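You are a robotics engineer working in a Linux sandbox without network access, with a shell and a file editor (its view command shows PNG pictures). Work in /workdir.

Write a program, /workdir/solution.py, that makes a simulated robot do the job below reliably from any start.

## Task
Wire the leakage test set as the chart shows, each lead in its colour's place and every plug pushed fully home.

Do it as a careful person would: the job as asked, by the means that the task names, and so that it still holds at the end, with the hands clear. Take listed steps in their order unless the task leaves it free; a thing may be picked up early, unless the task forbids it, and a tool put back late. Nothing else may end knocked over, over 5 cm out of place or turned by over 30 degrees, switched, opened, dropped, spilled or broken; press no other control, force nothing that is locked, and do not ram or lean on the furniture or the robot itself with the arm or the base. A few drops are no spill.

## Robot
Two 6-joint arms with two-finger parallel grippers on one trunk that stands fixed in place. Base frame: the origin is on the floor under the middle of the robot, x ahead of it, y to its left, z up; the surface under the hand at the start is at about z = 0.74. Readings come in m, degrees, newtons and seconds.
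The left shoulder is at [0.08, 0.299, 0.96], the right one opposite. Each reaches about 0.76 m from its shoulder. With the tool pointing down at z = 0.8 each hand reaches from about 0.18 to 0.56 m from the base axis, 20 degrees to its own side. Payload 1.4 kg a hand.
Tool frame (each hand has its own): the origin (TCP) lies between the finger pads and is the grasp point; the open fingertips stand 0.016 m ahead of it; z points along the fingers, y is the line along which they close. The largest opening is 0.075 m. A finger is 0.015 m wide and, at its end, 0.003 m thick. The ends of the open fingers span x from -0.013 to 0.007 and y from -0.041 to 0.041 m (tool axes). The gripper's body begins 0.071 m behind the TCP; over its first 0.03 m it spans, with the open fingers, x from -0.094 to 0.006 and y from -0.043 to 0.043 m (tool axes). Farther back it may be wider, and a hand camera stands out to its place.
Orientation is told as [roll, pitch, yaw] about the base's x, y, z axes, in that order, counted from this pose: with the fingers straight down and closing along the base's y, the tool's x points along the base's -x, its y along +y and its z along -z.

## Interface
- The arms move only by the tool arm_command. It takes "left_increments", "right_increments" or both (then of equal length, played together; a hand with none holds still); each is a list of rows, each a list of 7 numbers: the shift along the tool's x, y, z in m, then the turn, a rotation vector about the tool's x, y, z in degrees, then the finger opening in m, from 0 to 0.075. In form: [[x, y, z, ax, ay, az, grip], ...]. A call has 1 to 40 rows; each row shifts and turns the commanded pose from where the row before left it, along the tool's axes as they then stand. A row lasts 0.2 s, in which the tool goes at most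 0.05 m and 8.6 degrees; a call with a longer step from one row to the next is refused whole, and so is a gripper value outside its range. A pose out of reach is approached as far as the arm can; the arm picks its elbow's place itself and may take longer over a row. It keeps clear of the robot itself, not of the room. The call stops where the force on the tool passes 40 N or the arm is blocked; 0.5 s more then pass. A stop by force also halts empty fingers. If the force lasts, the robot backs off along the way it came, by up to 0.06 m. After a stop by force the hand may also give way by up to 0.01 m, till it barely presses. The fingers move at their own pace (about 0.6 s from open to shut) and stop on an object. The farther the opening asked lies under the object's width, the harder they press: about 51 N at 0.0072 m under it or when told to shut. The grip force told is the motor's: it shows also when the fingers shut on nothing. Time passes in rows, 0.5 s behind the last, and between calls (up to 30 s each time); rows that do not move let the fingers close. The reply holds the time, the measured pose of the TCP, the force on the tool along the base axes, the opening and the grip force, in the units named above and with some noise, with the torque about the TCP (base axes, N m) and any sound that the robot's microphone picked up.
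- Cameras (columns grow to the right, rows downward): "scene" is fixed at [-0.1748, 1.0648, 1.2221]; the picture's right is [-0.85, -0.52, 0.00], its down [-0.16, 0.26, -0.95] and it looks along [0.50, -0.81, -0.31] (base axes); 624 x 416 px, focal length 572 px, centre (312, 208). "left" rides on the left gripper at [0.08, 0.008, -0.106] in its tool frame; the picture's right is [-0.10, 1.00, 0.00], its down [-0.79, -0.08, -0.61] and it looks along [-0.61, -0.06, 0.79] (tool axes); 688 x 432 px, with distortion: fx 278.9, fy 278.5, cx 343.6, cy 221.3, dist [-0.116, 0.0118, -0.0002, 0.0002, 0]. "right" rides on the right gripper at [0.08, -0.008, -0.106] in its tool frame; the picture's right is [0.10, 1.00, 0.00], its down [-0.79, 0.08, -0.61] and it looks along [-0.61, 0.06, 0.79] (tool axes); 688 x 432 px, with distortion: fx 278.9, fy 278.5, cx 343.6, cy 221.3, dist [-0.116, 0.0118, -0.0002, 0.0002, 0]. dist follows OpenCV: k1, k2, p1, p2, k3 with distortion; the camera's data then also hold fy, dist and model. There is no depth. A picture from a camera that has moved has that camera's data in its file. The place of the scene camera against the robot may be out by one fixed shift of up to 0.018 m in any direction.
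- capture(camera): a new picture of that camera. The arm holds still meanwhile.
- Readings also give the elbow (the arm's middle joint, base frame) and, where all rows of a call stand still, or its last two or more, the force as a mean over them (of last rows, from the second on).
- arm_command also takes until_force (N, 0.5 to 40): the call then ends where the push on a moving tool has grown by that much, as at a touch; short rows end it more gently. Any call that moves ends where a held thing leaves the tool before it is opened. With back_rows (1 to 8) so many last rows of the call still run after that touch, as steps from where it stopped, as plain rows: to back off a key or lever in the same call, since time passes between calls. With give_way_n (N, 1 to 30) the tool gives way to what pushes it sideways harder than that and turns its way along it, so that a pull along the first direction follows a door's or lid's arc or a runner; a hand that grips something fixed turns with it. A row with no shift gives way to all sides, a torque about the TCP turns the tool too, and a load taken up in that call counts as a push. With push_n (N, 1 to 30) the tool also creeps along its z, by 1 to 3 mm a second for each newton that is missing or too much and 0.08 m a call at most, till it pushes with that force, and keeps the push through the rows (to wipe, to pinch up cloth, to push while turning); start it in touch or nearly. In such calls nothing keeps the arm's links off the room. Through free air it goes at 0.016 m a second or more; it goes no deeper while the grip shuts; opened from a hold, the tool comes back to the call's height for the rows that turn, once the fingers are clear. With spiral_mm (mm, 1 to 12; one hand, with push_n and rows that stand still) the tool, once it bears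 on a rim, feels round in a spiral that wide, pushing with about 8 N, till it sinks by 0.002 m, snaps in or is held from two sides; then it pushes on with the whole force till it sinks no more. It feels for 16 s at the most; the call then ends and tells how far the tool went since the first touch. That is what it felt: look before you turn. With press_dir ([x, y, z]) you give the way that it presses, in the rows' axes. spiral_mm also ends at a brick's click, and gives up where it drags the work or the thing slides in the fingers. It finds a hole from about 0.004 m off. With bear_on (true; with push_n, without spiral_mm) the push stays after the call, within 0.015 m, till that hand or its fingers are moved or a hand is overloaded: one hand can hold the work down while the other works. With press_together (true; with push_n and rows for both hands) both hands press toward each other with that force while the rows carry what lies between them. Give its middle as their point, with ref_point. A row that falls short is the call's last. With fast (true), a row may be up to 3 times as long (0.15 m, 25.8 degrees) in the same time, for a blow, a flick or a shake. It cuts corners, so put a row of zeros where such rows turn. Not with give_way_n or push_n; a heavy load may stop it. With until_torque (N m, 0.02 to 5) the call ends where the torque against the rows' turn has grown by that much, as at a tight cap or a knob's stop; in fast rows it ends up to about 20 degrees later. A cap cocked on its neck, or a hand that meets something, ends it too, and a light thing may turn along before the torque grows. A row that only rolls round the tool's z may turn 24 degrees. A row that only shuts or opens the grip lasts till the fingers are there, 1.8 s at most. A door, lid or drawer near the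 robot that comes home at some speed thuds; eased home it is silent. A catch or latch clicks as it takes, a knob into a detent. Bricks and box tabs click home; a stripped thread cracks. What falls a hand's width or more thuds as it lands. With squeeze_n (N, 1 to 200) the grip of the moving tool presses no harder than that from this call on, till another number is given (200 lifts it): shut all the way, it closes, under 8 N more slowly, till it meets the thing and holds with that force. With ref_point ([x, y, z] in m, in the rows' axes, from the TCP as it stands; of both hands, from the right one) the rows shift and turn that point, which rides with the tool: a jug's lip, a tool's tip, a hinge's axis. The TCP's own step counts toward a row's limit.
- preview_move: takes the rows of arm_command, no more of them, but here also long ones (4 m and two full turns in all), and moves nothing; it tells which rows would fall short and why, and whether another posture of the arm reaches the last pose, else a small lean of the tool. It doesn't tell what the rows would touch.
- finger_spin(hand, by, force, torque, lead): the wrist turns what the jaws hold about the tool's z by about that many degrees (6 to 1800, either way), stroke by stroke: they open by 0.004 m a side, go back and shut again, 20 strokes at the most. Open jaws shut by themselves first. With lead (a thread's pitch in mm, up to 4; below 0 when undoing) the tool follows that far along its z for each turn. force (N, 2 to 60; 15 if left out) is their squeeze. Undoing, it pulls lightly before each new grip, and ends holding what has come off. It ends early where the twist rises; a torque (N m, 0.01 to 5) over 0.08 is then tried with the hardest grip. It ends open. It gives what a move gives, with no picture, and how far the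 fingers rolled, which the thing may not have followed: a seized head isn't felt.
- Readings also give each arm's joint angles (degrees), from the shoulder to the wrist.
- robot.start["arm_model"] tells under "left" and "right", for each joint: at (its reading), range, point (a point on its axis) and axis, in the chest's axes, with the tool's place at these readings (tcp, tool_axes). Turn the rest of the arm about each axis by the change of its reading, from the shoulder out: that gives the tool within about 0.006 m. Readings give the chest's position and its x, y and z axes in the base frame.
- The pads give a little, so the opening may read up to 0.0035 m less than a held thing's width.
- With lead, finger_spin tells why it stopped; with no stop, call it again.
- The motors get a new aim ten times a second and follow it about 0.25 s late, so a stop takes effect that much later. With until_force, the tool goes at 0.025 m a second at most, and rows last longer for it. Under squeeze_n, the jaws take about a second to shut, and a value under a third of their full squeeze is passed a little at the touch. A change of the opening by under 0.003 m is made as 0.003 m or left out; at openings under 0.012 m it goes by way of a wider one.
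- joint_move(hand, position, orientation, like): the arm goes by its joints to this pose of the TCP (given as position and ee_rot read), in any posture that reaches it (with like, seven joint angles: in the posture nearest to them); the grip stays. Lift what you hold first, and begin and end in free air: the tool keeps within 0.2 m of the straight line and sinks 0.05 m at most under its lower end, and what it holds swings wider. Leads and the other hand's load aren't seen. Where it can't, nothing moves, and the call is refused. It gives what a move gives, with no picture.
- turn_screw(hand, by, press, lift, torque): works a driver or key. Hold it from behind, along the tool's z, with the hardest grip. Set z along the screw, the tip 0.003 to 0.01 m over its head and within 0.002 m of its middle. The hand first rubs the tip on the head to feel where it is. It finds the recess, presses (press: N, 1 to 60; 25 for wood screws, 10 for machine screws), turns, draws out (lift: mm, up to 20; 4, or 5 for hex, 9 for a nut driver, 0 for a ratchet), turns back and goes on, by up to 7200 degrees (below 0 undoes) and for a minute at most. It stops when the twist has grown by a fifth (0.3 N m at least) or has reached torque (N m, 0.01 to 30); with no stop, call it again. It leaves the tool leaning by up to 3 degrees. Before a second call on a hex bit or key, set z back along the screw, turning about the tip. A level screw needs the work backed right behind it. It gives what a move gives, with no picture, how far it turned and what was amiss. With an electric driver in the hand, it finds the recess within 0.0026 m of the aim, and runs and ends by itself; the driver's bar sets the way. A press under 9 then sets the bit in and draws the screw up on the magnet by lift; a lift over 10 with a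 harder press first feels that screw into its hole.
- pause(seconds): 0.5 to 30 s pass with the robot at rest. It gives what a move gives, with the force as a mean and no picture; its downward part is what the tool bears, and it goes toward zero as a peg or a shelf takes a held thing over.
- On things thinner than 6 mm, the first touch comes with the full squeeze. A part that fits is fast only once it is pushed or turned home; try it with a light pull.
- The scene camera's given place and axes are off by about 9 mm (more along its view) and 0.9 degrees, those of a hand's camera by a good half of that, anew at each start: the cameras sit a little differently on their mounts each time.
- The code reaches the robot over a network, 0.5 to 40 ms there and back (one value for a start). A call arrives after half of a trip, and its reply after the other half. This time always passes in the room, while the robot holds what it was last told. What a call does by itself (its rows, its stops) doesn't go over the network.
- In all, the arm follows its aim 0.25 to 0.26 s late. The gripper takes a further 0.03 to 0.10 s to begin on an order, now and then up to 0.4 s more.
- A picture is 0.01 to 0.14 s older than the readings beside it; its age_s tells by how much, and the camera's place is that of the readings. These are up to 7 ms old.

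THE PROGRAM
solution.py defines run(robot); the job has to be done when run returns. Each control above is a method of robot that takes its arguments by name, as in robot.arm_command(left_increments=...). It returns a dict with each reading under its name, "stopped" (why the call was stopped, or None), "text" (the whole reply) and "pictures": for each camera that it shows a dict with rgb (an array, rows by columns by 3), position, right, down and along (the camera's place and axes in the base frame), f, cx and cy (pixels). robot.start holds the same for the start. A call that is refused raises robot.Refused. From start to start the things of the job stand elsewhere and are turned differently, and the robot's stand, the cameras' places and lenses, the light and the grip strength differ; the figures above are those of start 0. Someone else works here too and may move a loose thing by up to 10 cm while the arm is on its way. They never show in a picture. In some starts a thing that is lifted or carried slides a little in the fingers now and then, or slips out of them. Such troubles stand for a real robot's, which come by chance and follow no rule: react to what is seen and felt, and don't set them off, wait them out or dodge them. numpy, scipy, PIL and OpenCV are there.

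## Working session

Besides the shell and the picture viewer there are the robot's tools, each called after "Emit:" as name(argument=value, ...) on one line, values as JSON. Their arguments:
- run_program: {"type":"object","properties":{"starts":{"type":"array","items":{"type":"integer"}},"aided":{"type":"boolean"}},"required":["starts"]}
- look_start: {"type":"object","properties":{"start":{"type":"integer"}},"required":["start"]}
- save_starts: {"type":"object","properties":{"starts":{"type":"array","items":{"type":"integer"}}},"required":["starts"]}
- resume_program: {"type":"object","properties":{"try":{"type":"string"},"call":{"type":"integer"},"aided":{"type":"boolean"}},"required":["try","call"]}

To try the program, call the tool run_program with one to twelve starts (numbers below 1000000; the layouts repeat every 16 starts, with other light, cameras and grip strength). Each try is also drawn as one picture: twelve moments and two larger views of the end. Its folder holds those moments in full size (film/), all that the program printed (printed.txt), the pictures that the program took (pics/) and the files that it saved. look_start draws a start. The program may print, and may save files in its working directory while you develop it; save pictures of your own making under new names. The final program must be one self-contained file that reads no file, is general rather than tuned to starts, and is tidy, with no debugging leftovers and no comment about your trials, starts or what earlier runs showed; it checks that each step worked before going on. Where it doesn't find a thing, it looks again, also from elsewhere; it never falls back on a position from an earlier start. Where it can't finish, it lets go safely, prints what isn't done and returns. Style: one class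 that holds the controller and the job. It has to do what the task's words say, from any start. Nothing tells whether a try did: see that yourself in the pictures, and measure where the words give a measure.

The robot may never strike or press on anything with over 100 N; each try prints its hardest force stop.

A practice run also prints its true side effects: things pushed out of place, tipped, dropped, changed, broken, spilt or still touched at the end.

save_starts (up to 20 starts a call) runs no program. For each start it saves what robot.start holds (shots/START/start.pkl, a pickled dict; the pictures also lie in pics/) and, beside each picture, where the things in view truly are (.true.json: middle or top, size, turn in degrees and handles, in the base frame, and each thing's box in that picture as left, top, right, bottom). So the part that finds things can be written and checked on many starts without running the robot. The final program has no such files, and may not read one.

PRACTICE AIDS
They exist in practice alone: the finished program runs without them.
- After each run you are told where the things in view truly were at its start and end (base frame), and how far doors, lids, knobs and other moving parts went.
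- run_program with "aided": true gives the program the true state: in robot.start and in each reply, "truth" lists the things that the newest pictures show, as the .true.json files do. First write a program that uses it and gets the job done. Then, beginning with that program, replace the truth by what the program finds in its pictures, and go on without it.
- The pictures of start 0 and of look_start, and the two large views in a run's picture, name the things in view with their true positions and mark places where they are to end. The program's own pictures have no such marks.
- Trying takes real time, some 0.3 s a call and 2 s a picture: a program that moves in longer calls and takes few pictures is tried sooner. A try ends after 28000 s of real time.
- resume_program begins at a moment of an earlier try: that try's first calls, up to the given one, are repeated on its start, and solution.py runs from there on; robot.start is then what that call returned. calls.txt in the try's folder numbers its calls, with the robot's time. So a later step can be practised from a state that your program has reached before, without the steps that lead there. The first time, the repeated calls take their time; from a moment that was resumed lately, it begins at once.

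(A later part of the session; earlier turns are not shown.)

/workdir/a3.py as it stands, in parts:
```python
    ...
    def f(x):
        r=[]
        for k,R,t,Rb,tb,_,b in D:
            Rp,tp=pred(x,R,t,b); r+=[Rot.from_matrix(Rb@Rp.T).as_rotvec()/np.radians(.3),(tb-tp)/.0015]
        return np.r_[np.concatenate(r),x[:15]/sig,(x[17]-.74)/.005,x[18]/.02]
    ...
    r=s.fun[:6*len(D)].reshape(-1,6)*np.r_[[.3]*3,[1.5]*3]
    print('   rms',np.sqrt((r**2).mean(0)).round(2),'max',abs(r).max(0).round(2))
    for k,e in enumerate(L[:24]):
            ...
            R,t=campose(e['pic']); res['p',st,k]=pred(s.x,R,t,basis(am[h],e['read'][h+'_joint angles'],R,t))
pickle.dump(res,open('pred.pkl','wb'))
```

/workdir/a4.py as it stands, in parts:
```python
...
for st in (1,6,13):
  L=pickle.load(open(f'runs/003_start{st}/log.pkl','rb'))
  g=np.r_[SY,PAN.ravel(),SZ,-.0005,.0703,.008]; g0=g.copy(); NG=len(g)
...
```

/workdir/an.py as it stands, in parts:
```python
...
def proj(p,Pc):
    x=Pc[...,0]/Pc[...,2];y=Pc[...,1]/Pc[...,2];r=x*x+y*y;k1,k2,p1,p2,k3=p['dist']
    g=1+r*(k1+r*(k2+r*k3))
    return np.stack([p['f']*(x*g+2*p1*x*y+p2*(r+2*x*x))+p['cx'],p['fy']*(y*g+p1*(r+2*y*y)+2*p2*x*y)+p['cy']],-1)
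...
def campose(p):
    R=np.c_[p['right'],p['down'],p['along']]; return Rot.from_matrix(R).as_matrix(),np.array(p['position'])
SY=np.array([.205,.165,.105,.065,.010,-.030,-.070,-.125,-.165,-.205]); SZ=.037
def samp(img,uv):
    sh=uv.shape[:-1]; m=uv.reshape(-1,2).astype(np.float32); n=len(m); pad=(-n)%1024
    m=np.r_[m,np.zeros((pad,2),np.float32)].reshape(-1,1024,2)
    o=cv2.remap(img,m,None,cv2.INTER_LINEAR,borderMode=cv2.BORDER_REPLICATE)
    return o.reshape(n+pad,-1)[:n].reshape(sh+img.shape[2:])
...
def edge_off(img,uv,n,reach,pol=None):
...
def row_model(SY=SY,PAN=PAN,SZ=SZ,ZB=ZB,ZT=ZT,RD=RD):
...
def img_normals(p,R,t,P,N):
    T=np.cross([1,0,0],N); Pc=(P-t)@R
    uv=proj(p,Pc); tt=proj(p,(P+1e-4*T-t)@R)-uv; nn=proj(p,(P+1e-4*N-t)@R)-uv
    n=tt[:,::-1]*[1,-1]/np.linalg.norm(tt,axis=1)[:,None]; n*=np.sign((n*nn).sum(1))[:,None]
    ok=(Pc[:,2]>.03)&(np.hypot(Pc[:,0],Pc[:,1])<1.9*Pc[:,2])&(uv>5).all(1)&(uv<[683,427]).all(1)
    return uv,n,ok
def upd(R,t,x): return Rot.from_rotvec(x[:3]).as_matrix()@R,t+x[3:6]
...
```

```bash
cd /workdir; cat >> an.py <<'EOF'
def plug_model(c,g=(.016,.007,.0015,.033,.002,.0045,.0028,.028)):
    """contour points and outward normals of a plug seen from c (plug frame)"""
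    a,w,r,tip,rp,r0,r1,lr=g; h=np.array([a,w,w])-r; P=[];N=[];tag=[]
    for k in range(3):
        i,j=(k+1)%3,(k+2)%3
        for si in(-1,1):
            for sj in(-1,1):
                if (si*c[i]>h[i])==(sj*c[j]>h[j]): continue
                n_=10 if k==0 else 6
                q=np.zeros((n_,3));q[:,i]=si*h[i];q[:,j]=sj*h[j];q[:,k]=np.linspace(-.9,.9,n_)*h[k]
                n=np.cross(np.eye(3)[k],c-q[0]);n/=np.linalg.norm(n);n*=np.sign(n@q[0]*1.+1e-12) if abs(n[i]*si+n[j]*sj)<1e-9 else np.sign(n[i]*si+n[j]*sj)
                P.append(q+r*n);N.append(np.tile(n,(n_,1)));tag+=[0]*n_
    n=np.cross([1,0,0],c);n/=np.linalg.norm(n)
    for sg in(-1,1):
        u=np.linspace(.15,.85,5)
        P.append(np.outer(a+u*(tip-a),[1,0,0])+sg*rp*n);N.append(np.tile(sg*n,(5,1)));tag+=[1]*5
        P.append(np.outer(-a-u*(lr-a),[1,0,0])+sg*np.outer(r0+u*(r1-r0),n));N.append(np.tile(sg*n,(5,1)));tag+=[2]*5
    v=c-[tip,0,0];m=np.cross(v,n);m/=np.linalg.norm(m);m*=np.sign(m[0])
    P.append([[tip-rp,0,0]+rp*m]);N.append([m]);tag+=[3]
    P=np.vstack(P);N=np.vstack(N);tag=np.array(tag)
    d=c-P; H=np.array([a,w,w])-.0003
    with np.errstate(all='ignore'):
        t0=(-H-P)/d;t1=(H-P)/d
    hid=(np.minimum(t0,t1).max(1)<np.maximum(t0,t1).min(1))&(np.maximum(t0,t1).min(1)>0)&(tag>0)
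    ax=np.clip(P[:,0]+d[:,0]*np.clip(-(P[:,1:]*d[:,1:]).sum(1)/(d[:,1:]**2).sum(1),-1,1),-1,1); dist=abs(P@n)
    hid|=(tag==0)&(((ax<-a)&(ax>-lr-.01)&(dist<r0+.001))|((ax>a)&(ax<tip)&(dist<rp+.001)))&(abs(P[:,0])>h[0]-1e-4)&(P[:,0]*c[0]>0)
    return P,N,tag,~hid
def img_pts(p,Pc,Nc):
    T=np.cross(Pc,Nc);T/=np.linalg.norm(T,axis=1)[:,None]
    uv=proj(p,Pc); tt=proj(p,Pc+1e-4*T)-uv; nn=proj(p,Pc+1e-4*Nc)-uv
    n=tt[:,::-1]*[1,-1]/np.linalg.norm(tt,axis=1)[:,None]; n*=np.sign((n*nn).sum(1))[:,None]
    ok=(Pc[:,2]>.03)&(np.hypot(Pc[:,0],Pc[:,1])<1.9*Pc[:,2])&(uv>5).all(1)&(uv<[683,427]).all(1)
    return uv,n,ok
EOF
cat > a5.py <<'EOF'
from an import *
res=pickle.load(open('ba.pkl','rb')); ims=[]
G0=np.array([.016,.007,.0015,.033,.002,.0045,.0028,.028])
for st,o in ((1,[.540,.128,.74]),(6,[.54,.028,.74]),(13,[.49,.028,.74])):
  L=pickle.load(open(f'runs/003_start{st}/log.pkl','rb'))
  pl=[(np.array(t['centre']),Rot.from_euler('z',t['yaw']+90,degrees=True).as_matrix(),t['name']) for t in L[0]['truth'] if 'plug' in t['name']]
  pl=[(c-.0085*Q[:,0],Q,n) for c,Q,n in pl if 'black' not in n]
  for k in (0,2,5,12,14,17):
    p=L[k]['pic'];R,t=res[st,k];t=t+o;f=p['rgb'].astype(np.float32); f=cv2.GaussianBlur(f,(0,0),.6); img=f/(f.mean(2,keepdims=True)+10)*100
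    best=None
    for a,dx,dy in itertools.product((-2,0,2),(-.005,0,.005),(-.004,0,.004)):
      Qa=Rot.from_euler('y',a,degrees=True).as_matrix(); R2=Qa@R; t2=Qa@(t-o)+o+[dx,dy,0]
      for reach in (5,3,2,2):
        P=[];N=[]
        for c,Q,_ in pl:
            a_,b_,tg,vis=plug_model((t2-c)@Q); m=vis&(tg==0);P.append(a_[m]@Q.T+c);N.append(b_[m]@Q.T)
        P=np.vstack(P);N=np.vstack(N);uv,n,ok=img_pts(p,(P-t2)@R2,N@R2);off,s_=edge_off(img,uv,n,reach);ok&=s_>.02
        q=(uv+off[:,None]*n)[ok]
        s=least_squares(lambda x:((proj(p,(P[ok]-t2-x[3:])@upd(R2,t2,x)[0])-q)*n[ok]).sum(1),np.zeros(6),loss='cauchy',f_scale=reach/3,x_scale=[1,1,1,.2,.2,.2],max_nfev=6);R2,t2=upd(R2,t2,s.x)
      sc=(abs(s.fun)<.7).sum()
      if best is None or sc>best[0]: best=(sc,ok.sum(),R2,t2,np.median(s.fun))
      if sc>.8*ok.sum() and sc>150: break
    R2,t2=best[2:4]; E=R2@R.T
    print(st,k,best[:2],round(best[4],2),np.degrees(Rot.from_matrix(E).as_rotvec()).round(1),'socket line',(t2+E@(np.array(o)+[0,0,SZ]-t)).round(4))
    if k in(5,17):
      Y,Z=np.meshgrid(np.arange(.24,-.24,-.00035),np.arange(.084,-.006,-.00035))
      im=samp(p['rgb'],proj(p,(np.stack([0*Y,Y,Z],-1)+o-t2)@R2)); im=(255*(im/255.)**.7).astype(np.uint8)[:,:,::-1].copy()
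      for z in (0,.04,.07): im[int((.084-z)/.00035+.5),::6]=(0,0,255)
      ims.append(im)
cv2.imwrite('v/m.png',np.vstack(ims[:3]))
EOF
time python3 a5.py
```

```text
1 0 (np.int64(192), np.int64(287)) 0.39 [ 0.1 -3.3 -0.2] socket line [0.5393 0.1276 0.7808]
1 2 (np.int64(160), np.int64(296)) 0.64 [-0.6 -2.6 -0.6] socket line [0.54   0.1289 0.7802]
1 5 (np.int64(144), np.int64(254)) 0.6 [-0.  -0.4 -0.4] socket line [0.5399 0.1271 0.7779]
1 12 (np.int64(201), np.int64(299)) 0.4 [ 0.  -3.8 -0.2] socket line [0.539  0.1276 0.7816]
1 14 (np.int64(208), np.int64(300)) 0.37 [-0.2 -2.9 -0.4] socket line [0.5388 0.1274 0.782 ]
1 17 (np.int64(153), np.int64(281)) 0.58 [-0.1 -2.3 -0.1] socket line [0.5393 0.1279 0.7811]
6 0 (np.int64(208), np.int64(298)) 0.49 [-0.1 -3.  -0.1] socket line [0.5402 0.0279 0.7787]
6 2 (np.int64(206), np.int64(294)) 0.44 [-0.1 -3.  -0. ] socket line [0.54   0.028  0.7794]
6 5 (np.int64(43), np.int64(65)) -0.23 [0.7 0.6 0.8] socket line [0.5312 0.0289 0.7799]
6 12 (np.int64(162), np.int64(285)) 0.61 [-0.2 -3.8 -0.2] socket line [0.5397 0.028  0.7789]
6 14 (np.int64(160), np.int64(295)) 0.61 [ 0.2 -3.7 -0. ] socket line [0.5409 0.0282 0.7788]
6 17 (np.int64(171), np.int64(262)) 0.47 [ 0.  -3.7  0. ] socket line [0.5405 0.0282 0.7791]
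13 0 (np.int64(214), np.int64(293)) 0.38 [ 0.2 -2.5  0.1] socket line [0.4889 0.0274 0.7831]
13 2 (np.int64(221), np.int64(295)) 0.41 [-0.1 -2.  -0. ] socket line [0.4889 0.0283 0.783 ]
13 5 (np.int64(154), np.int64(242)) 0.46 [-0.2  0.1 -0.1] socket line [0.4904 0.0276 0.7792]
13 12 (np.int64(217), np.int64(293)) 0.39 [ 0.2 -2.   0.1] socket line [0.489  0.0273 0.7823]
13 14 (np.int64(210), np.int64(296)) 0.43 [ 0.1 -1.6 -0. ] socket line [0.4892 0.0275 0.7819]
13 17 (np.int64(157), np.int64(251)) 0.52 [ 0.1 -1.1  0.1] socket line [0.4892 0.0281 0.7817]
real	0m15.916s
user	0m15.998s
sys	0m0.108s
```

View /workdir/v/m.png

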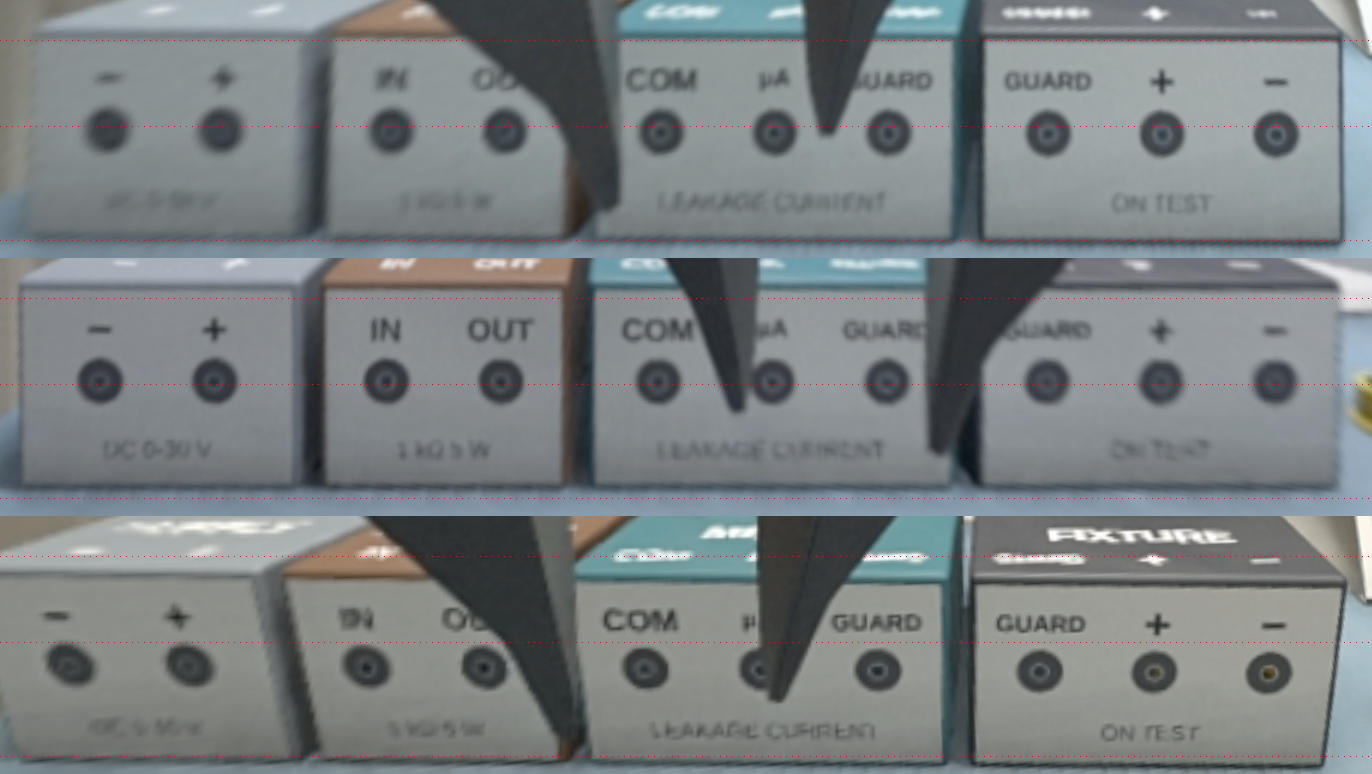

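```bash
cd /workdir; cat > a6.py <<'EOF'
from an import *
res=pickle.load(open('pred.pkl','rb')); out={}
for st,o in ((1,[.540,.128,.74]),(6,[.54,.028,.74]),(13,[.49,.028,.74])):
  L=pickle.load(open(f'runs/003_start{st}/log.pkl','rb'))
  pl0=np.array([[t['centre'][0]-o[0],t['centre'][1]-o[1],np.radians(t['yaw']+90)] for t in L[0]['truth'] if 'plug' in t['name'] and 'black' not in t['name']])
  g=np.r_[.2055,.1655,.1055,.0655,.0105,-.0295,-.0695,-.1255,-.1655,-.2055,.1855,.048,.0855,.043,-.0295,.063,-.1655,.063,.04,.002,.073,.008, .016,.007,.0015,.033,.002,.0045,.0028,.028, .0085,0,0,0, pl0.ravel()]; g0=g.copy(); NG=len(g)
  sig=np.r_[[.003]*22,[.003]*8,.003,.005,.005,.005,np.tile([.0003,.0003,.005],8)]
  def model(g,t,c0=None):
    P,N,tag=row_model(g[:10],g[10:18].reshape(4,2),*g[18:22]); Rz=Rot.from_euler('z',g[33]).as_matrix(); P=P@Rz.T+[g[31],g[32],0]
    Ps=[];Ns=[];V=[]
    for i,(x,y,a) in enumerate(g[34:].reshape(-1,3)):
        Q=np.array([[np.cos(a),-np.sin(a),0],[np.sin(a),np.cos(a),0],[0,0,1]]); c=np.array([x,y,.007])-g[30]*Q[:,0]
        a_,b_,tg,vis=plug_model(c0[i],g[22:30]); Ps.append(a_@Q.T+c);Ns.append(b_@Q.T);V.append(np.where(vis,tg,-1))
    return P,N,np.vstack(Ps),np.vstack(Ns),np.concatenate(V),tag
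  def eyes(t): return [(t-[x,y,.007])@Rot.from_euler('z',a).as_matrix()+[.0085,0,0] for x,y,a in pl0]
  poses={}; I={}
  for k in range(24):
    p=L[k]['pic']; f=cv2.GaussianBlur(p['rgb'].astype(np.float32),(0,0),.6); R,t=res['p',st,k]
    tab=np.median(samp(f,proj(p,(np.array([[x-.03,y+.02,0] for x,y,a in pl0])-t)@R)),0); tab/=np.linalg.norm(tab)
    I[k]=f,f-.9*(f@tab)[...,None].astype(np.float32)*tab.astype(np.float32); poses[k]=(R,t+[0,0,.003])
  def obs(k,R,t,g,reach):
    p=L[k]['pic'];c0=eyes(t);P,N,P2,N2,V,tag=model(g,t,c0)
    uv,n,ok=img_normals(p,R,t,P,N); off,s_=edge_off(I[k][0],uv,n,reach,-np.ones(len(uv))); ok&=s_>.04
    uv2,n2,ok2=img_pts(p,(P2-t)@R,N2@R); off2,s2=edge_off(I[k][1],uv2,n2,reach); off3,s3=edge_off(I[k][0],uv2,n2,reach); off2=np.where(V%2==1,off3,off2)
    ok2&=(V>=0)&(samp(I[k][0],uv2).max(1)>35)
    ok=np.r_[ok,ok2];n=np.r_[n,n2];q=(np.r_[uv,uv2]+np.r_[off,off2][:,None]*n)[ok];n=n[ok]
    def r(g_,y,M=None):
        M=M or model(g_,t,c0); return ((proj(p,(np.r_[M[0],M[2]][ok]-t-y[3:6])@upd(R,t,y)[0])-q)*n).sum(1)
    return r,model(g,t,c0),np.r_[tag,100+V][ok]
  def refit(k,R,t,reaches):
    for reach in reaches:
        r,M,_=obs(k,R,t,g,reach); s=least_squares(lambda y:r(g,y,M),np.zeros(6),loss='cauchy',f_scale=reach/4,x_scale=[1,1,1,.2,.2,.2],max_nfev=8); R,t=upd(R,t,s.x)
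    return (abs(s.fun)<.7).sum(),R,t
  for k in poses:
    R,t=poses[k]; c=np.array([0,0,.04]); Qs=[Rot.from_euler('y',a,degrees=True).as_matrix() for a in (-6,-4,-2,0,2)]
    poses[k]=max((refit(k,Q@R,Q@(t-c)+c,(5,3,2)) for Q in Qs),key=lambda z:z[0])[1:]
  for it in range(4):
    H=np.diag(1/sig**2)*.3; b=-(g-g0)/sig**2*.3; allr=[];tags=[]
    for k in poses:
        _,R,t=refit(k,*poses[k],(2,)); poses[k]=(R,t); r,M,tg=obs(k,R,t,g,2); z=np.zeros(6)
        r0=r(g,z,M); w=1/(1+(r0/.5)**2)**2
        Jg=np.array([(r(g+1e-5*e,z)-r0)/1e-5 for e in np.eye(NG)]).T; Jp=np.array([(r(g,1e-5*e,M)-r0)/1e-5 for e in np.eye(6)]).T
        A=np.linalg.solve(Jp.T*w@Jp+np.eye(6),Jp.T*w@Jg); Js=Jg-Jp@A
        H+=Js.T*w@Js; b-=Js.T*w@r0; allr.append(r0);tags.append(tg)
    g=g+np.linalg.solve(H,b)
  allr=np.concatenate(allr);tags=np.concatenate(tags)
  print(st,'SY',(g[:10]*1e3).round(1),'\nPAN',(g[10:18]*1e3).round(1),'z',(g[18:22]*1e3).round(2),'\nplug',(g[22:31]*1e3).round(2),'row',(g[31:34]*1e3).round(1),np.median(abs(allr)))
  print('  inl',{int(t):round(float((abs(allr[tags==t])<.5).mean()),2) for t in np.unique(tags) if t>=10})
  for k in poses: out[st,k]=poses[k]
pickle.dump(out,open('ba.pkl','wb'))
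EOF
time python3 a6.py; python3 a3.py ba.pkl
```

```text
1 SY [ 205.8  165.7  105.5   65.4   10.3  -29.5  -69.8 -125.6 -165.4 -205.2] 
PAN [ 185.4   47.4   85.3   41.9  -29.6   62.5 -165.4   62.2] z [40.04  1.73 72.26  7.84] 
plug [15.73  6.76  1.74 32.58  2.    4.44  2.48 27.61  8.65] row [-0.3 -0.3 -1. ] 0.27095347784984136
  inl {10: 0.6, 11: 0.83, 12: 0.74, 13: 0.4, 14: 0.95, 15: 0.82, 16: 0.6, 17: 0.33, 18: 0.92, 19: 0.84, 20: 0.74, 21: 0.81, 22: 0.93, 23: 0.79, 24: 0.64, 25: 0.46, 100: 0.67, 101: 0.44, 102: 0.69, 103: 0.64}
6 SY [ 205.5  165.4  105.4   65.4   10.5  -29.4  -69.4 -125.3 -165.2 -205.3] 
PAN [ 185.1   47.4   84.8   42.2  -29.4   62.4 -165.3   62.4] z [39.91  1.24 71.9   7.76] 
plug [15.72  6.82  1.94 32.59  2.    4.42  2.3  28.35  9.74] row [-1.6 -0.7  0.2] 0.2648821051093535
  inl {10: 0.57, 11: 0.88, 12: 0.83, 13: 0.39, 14: 0.85, 15: 0.79, 16: 0.71, 17: 0.28, 18: 0.93, 19: 0.76, 20: 0.71, 21: 0.69, 22: 0.88, 23: 0.77, 24: 0.81, 25: 0.32, 100: 0.71, 101: 0.41, 102: 0.67, 103: 0.71}
13 SY [ 206.1  165.9  105.8   65.7   10.5  -29.5  -69.7 -125.7 -165.7 -205.8] 
PAN [ 185.9   47.2   84.6   42.6  -29.5   62.4 -165.5   62.2] z [39.78  2.03 71.89  7.9 ] 
plug [15.8   6.9   2.1  32.78  2.01  4.41  2.23 29.91  8.75] row [-0.1 -0.2 -0.2] 0.23118723874501823
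  inl {10: 0.64, 11: 0.18, 12: 0.89, 13: 0.75, 14: 0.86, 15: 0.22, 16: 0.81, 17: 0.26, 18: 0.86, 19: 0.21, 20: 0.91, 21: 0.81, 22: 0.87, 23: 0.16, 24: 0.83, 25: 0.33, 100: 0.78, 101: 0.35, 102: 0.62, 103: 0.64}
1 left dq [ 0.  -0.4  0.8 -2.3  2.3 -0.1] sag deg/Nm [-0.06 -0.14  0.72] mnt [-0.7  0.9  0.6] [-0.8 -2.4  0.4] row [0.5511 0.1317 0.737 ] -0.1
   rms [0.19 2.46 0.24 3.72 1.32 8.08] max [ 0.32  5.15  0.58  7.29  3.16 21.44]
1 right dq [ 0.4 -0.4  0.9 -0.9  1.6  1. ] sag deg/Nm [-0.02 -0.1   1.05] mnt [ 0.2 -0.1 -0. ] [  0.5 -13.4  -0.1] row [0.5412 0.1253 0.7294] -0.1
   rms [0.29 2.27 0.4  5.37 2.21 5.79] max [ 0.72  5.57  1.27 14.22  6.71 12.98]
6 left dq [ 0.6 -0.2 -0.9  0.5  2.4 -4.6] sag deg/Nm [0.01 0.15 0.47] mnt [-0.3  0.2  0.6] [-2.2 -2.1 -8.1] row [0.5389 0.0314 0.7381] -0.1
   rms [0.51 1.54 0.55 2.53 1.81 5.09] max [ 1.59  3.66  1.29  6.67  4.59 16.65]
6 right dq [-0.5 -1.1  0.7 -0.8 -1.  -0.8] sag deg/Nm [0.03 0.05 0.41] mnt [-0.5  0.1  0.1] [-1.1 -1.8  7.3] row [0.542  0.029  0.7404] 0.3
   rms [0.22 2.64 0.42 6.07 1.48 5.15] max [ 0.52  7.31  1.28 16.49  2.61 12.81]
13 left dq [-0.2  0.1  0.5  0.4  0.6 -1.8] sag deg/Nm [0.06 0.05 0.21] mnt [-0.3 -0.1  0.1] [-3.4 -0.9  1.6] row [0.4851 0.029  0.735 ] -0.0
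   rms [0.24 1.78 0.25 1.84 1.07 5.65] max [ 0.63  3.82  0.49  3.15  2.88 11.55]
13 right dq [ 0.  -0.3  0.8  0.   1.5  0.9] sag deg/Nm [0.04 0.   0.28] mnt [ 0.1 -0.  -0. ] [ 2.3 -2.8  2.4] row [0.4869 0.0247 0.7372] -0.1
   rms [0.15 1.08 0.13 1.25 0.57 3.45] max [ 0.34  3.56  0.25  2.61  1.11 11.25]
real	1m32.331s
user	1m59.964s
sys	0m0.252s
```

```bash
cd /workdir; export OMP_NUM_THREADS=1; python3 - <<'EOF'
s=open('a6.py').read()
s=s.replace("s=least_squares(lambda y:r(g,y,M),np.zeros(6),loss='cauchy',f_scale=reach/4,x_scale=[1,1,1,.2,.2,.2],max_nfev=8); R,t=upd(R,t,s.x)\n    return (abs(s.fun)<.7).sum(),R,t",
"""r0=r(g,np.zeros(6),M); J=np.array([(r(g,1e-5*e,M)-r0)/1e-5 for e in np.eye(6)]).T; y=np.zeros(6)
        for sc in np.r_[np.linspace(reach,reach/4,8),[reach/4]*12]:
            w=1/(1+((r0+J@y)/sc)**2); y=-np.linalg.solve(J.T*w@J+np.eye(6),J.T*w@r0)
        R,t=upd(R,t,y)
    return (abs(r0+J@y)<.7).sum(),R,t""")
s=s.replace("(-6,-4,-2,0,2)","(-9,-7,-5,-3,-1,1,3)").replace("(5,3,2))","(5,4,3,2))")
s=s.replace(".1855,.048,.0855,.043,-.0295,.063,-.1655,.063,.04,.002,.073,.008, .016,.007,.0015,.033,.002,.0045,.0028,.028",".1855,.0475,.0855,.0425,-.0295,.0625,-.1655,.0625,.04,.002,.072,.0079, .016,.007,.002,.033,.002,.0045,.0024,.028")
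open('a6.py','w').write(s)
s=open('a3.py').read()
s=s.replace("abs(r).max(0).round(2))","abs(r).max(0).round(2),'pitch',r[:,1].round(1))")
open('a3.py','w').write(s)
EOF
cp pred.pkl pred0.pkl; time python3 a6.py | grep -v inl; python3 a3.py ba.pkl
```

```text
1 SY [ 205.9  165.7  105.6   65.4   10.3  -29.6  -69.7 -125.7 -165.6 -205.7] 
PAN [ 185.6   47.1   85.6   41.4  -29.6   62.3 -165.4   62.1] z [40.02  1.28 71.96  7.82] 
plug [15.69  6.79  1.86 32.58  1.98  4.48  2.54 27.47  8.43] row [-0.  -0.5 -0.8] 0.17582006752490706
6 SY [ 205.4  165.4  105.4   65.4   10.4  -29.5  -69.5 -125.5 -165.3 -205.3] 
PAN [ 185.4   47.    85.3   41.5  -29.6   62.2 -165.2   62.1] z [39.78  1.18 71.77  7.85] 
plug [15.66  6.79  1.84 32.61  2.    4.49  2.32 28.49  9.29] row [-1.2 -0.6  0.3] 0.20581396617045308
13 SY [ 205.7  165.7  105.6   65.5   10.4  -29.5  -69.7 -125.7 -165.6 -205.7] 
PAN [ 185.6   47.    85.6   41.3  -29.5   62.3 -165.4   62.1] z [39.87  3.84 71.93  7.93] 
plug [15.71  6.82  1.84 32.81  2.02  4.45  2.27 29.47  8.74] row [-0.3 -0.2  0.3] 0.1417476654807035
1 left dq [ 0.5 -0.  -0.2 -3.4  2.9  0.5] sag deg/Nm [0.01 0.08 0.47] mnt [-0.6  0.7  0.2] [ 2.5 -0.4 -1.4] row [0.5544 0.132  0.7343] 0.2
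   rms [0.2  3.3  0.11 2.7  0.69 7.09] max [ 0.38 11.39  0.23  8.83  1.3  22.44] pitch [ -0.3   0.4  -0.1   0.1  -0.3  -0.2   0.    0.1   0.8 -11.4   0.1  -0.3]
1 right dq [-0.2  0.3  0.1 -1.5  1.5  0.5] sag deg/Nm [-0.01 -0.02  0.39] mnt [ 0.1 -0.3 -0.3] [ 2.6 -6.8 -4.5] row [0.5486 0.1254 0.7339] -0.0
   rms [0.71 1.52 0.47 4.6  2.77 5.38] max [ 1.99  4.28  1.56 12.74  9.02 17.83] pitch [-0.3  3.  -0.3 -0.2 -0.2  0.1 -0.   4.3  0.1  0.   0.  -0.2]
6 left dq [ 0.6 -0.1 -0.3  0.   2.5 -4.7] sag deg/Nm [0.03 0.1  0.48] mnt [-0.3  0.1  0.3] [-0.2 -0.6 -8.5] row [0.5399 0.0341 0.7369] 0.0
   rms [0.12 0.12 0.12 0.69 0.48 0.68] max [0.23 0.24 0.21 2.   1.23 1.62] pitch [-0.2  0.2 -0.1 -0.1 -0.1 -0.   0.   0.   0.1  0.   0.1 -0.1]
6 right dq [-0.3 -0.1  0.3 -1.1 -1.1 -0.4] sag deg/Nm [ 0.02 -0.06  0.66] mnt [-0.3 -0.1 -0.2] [ 0.7 -2.4  9.3] row [0.546  0.0334 0.7359] 0.1
   rms [0.23 2.56 0.26 5.36 0.67 7.91] max [ 0.56  6.34  0.64 14.03  1.35 17.65] pitch [-0.3  3.9 -0.2 -0.2 -0.1 -0.   0.  -0.   0.1  6.3  0.  -4.8]
13 left dq [-0.1 -0.4  0.4  0.9  0.7 -1.6] sag deg/Nm [0.05 0.1  0.34] mnt [-0.1 -0.2  0.1] [-3.1  0.2  0.9] row [0.4829 0.0303 0.7389] 0.0
   rms [0.18 0.1  0.16 0.8  0.68 0.8 ] max [0.43 0.23 0.26 2.47 1.33 1.09] pitch [-0.   0.2 -0.1 -0.  -0.  -0.1  0.  -0.1 -0.1 -0.1  0.  -0.2]
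13 right dq [ 0.2 -0.3  0.3  0.3  1.5  1.1] sag deg/Nm [0.04 0.06 0.29] mnt [ 0.1 -0.  -0. ] [ 2.3 -1.4  1.7] row [0.4865 0.0257 0.7396] -0.2
   rms [0.12 0.09 0.14 0.61 0.6  0.48] max [0.34 0.24 0.24 1.67 1.26 0.82] pitch [ 0.   0.2 -0.1 -0.1 -0.  -0.  -0.  -0.1 -0.  -0.   0.  -0.1]
real	1m34.903s
user	1m34.656s
sys	0m0.192s
```

```bash
cd /workdir; export OMP_NUM_THREADS=1; cat > a7.py <<'EOF'
from an import *
res=pickle.load(open('ba.pkl','rb')); pts=np.full((700,1400,3),255,np.uint8)
col=dict(blue=(255,0,0),black=(0,0,0),green=(0,160,0),red=(0,0,255),yellow=(0,200,220),table=(255,160,160),panel=(200,0,200))
for st,o in ((1,[.540,.128,.74]),(6,[.54,.028,.74]),(13,[.49,.028,.74])):
  L=pickle.load(open(f'runs/003_start{st}/log.pkl','rb'))
  for k in (0,2,4,5,6,8,12,14,16,17,18,20):
    p=L[k]['pic'];R,t=res[st,k]; f=cv2.GaussianBlur(p['rgb'].astype(np.float32),(0,0),1.)
    def get(P):
        Pc=(P-t)@R; uv=proj(p,Pc); ok=(Pc[:,2]>.05)&(uv>3).all(1)&(uv<[684,428]).all(1)&~((abs(uv[:,0]-344)<60)&(uv[:,1]>195)); return samp(f,uv[ok]) if ok.any() else np.zeros((0,3))
    X,Y=np.meshgrid(np.arange(-.2,-.01,.012),np.arange(-.2,.2,.02)); T=get(np.c_[X.ravel(),Y.ravel(),0*X.ravel()])
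    ch=lambda c:np.c_[np.log((c[:,0]+6)/(c[:,1]+6)),np.log((c[:,2]+6)/(c[:,1]+6)),np.log(c.mean(1)+6)]
    t0=np.median(ch(T),0); S={'table':T[::3],'panel':get(np.c_[0*SY,SY+.014,0*SY+.028])}
    if k in(0,12): print(st,k,'table',np.median(T,0).round(),t0.round(2),'panel',np.median(S['panel'],0).round())
    for th in L[0]['truth']:
        if 'plug' in th['name']:
            Q=Rot.from_euler('z',th['yaw']+90,degrees=True).as_matrix(); c=np.array(th['centre'])-o-.0085*Q[:,0]
            n=th['name'].split()[0]; S[n]=np.r_[S.get(n,np.zeros((0,3))),get(np.array([[0,0,.007],[-.008,0,.007],[0,0,0],[-.012,0,-.001]])@Q.T+c)]
    for n,c in S.items():
        for u,v,l in ch(c)-t0:
            cv2.circle(pts,(int(300+u*170),int(300-v*170)),1,col[n],-1)
            if n in('table','black','panel'): cv2.circle(pts,(int(1000+(u-v)*500),int(200-l*200)),1,col[n],-1)
for i in range(-3,5):
    cv2.line(pts,(300+i*85,0),(300+i*85,699),(220,220,220),1); cv2.line(pts,(0,300+i*85),(699,300+i*85),(220,220,220),1)
    cv2.line(pts,(1000+i*100,0),(1000+i*100,699),(220,220,220),1); cv2.line(pts,(700,200+i*100),(1399,200+i*100),(220,220,220),1)
cv2.imwrite('v/m.png',cv2.resize(pts,None,fx=.8,fy=.8,interpolation=cv2.INTER_AREA))
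L=pickle.load(open(f'runs/003_start1/log.pkl','rb')); ims=[]
for k in (1,13):
    p=L[k]['pic']; R,t=campose(p); rd=L[k]['read']; h=L[k]['cam']
    Rt=Rot.from_euler('xyz',rd[h+'_ee_rot'],degrees=True).as_matrix()@np.diag([-1,1,-1]); pt=np.array(rd[h+'_position'])
    im=cv2.resize((255*(p['rgb'][:,:,::-1]/255.)**.6).astype(np.uint8),None,fx=2,fy=2,interpolation=cv2.INTER_CUBIC)
    for sg in(-1,1):
        V=np.array([[.007,0,.016],[.007,.002,.016],[.007,.008,-.003],[.007,.029,-.036],[.007,.037,-.055],[.007,0,-.055],[-.005,0,.016],[-.05,0,-.03],[-.07,0,-.055]])+[0,.0375,0]; V[:,1]*=sg
        for u in proj(p,(V@Rt.T+pt-t)@R): cv2.circle(im,tuple((u*2+.5).astype(int)),3,(0,0,255),-1)
    ims.append(im[340:800,240:1140][::-1,::-1])
cv2.imwrite('v/m2.png',np.vstack(ims))
EOF
python3 a7.py
```

```text
1 0 table [126. 155. 171.] [-0.2   0.11  5.05] panel [115. 126. 127.]
1 12 table [109. 131. 148.] [-0.18  0.14  4.9 ] panel [ 98. 104. 108.]
6 0 table [128. 152. 156.] [-0.16  0.06  5.03] panel [113. 116. 111.]
6 12 table [ 98. 117. 121.] [-0.17  0.06  4.78] panel [89. 92. 88.]
13 0 table [111. 121. 121.] [-0.1   0.01  4.82] panel [121. 116. 104.]
13 12 table [117. 127. 129.] [-0.11  0.02  4.87] panel [126. 122. 110.]
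```

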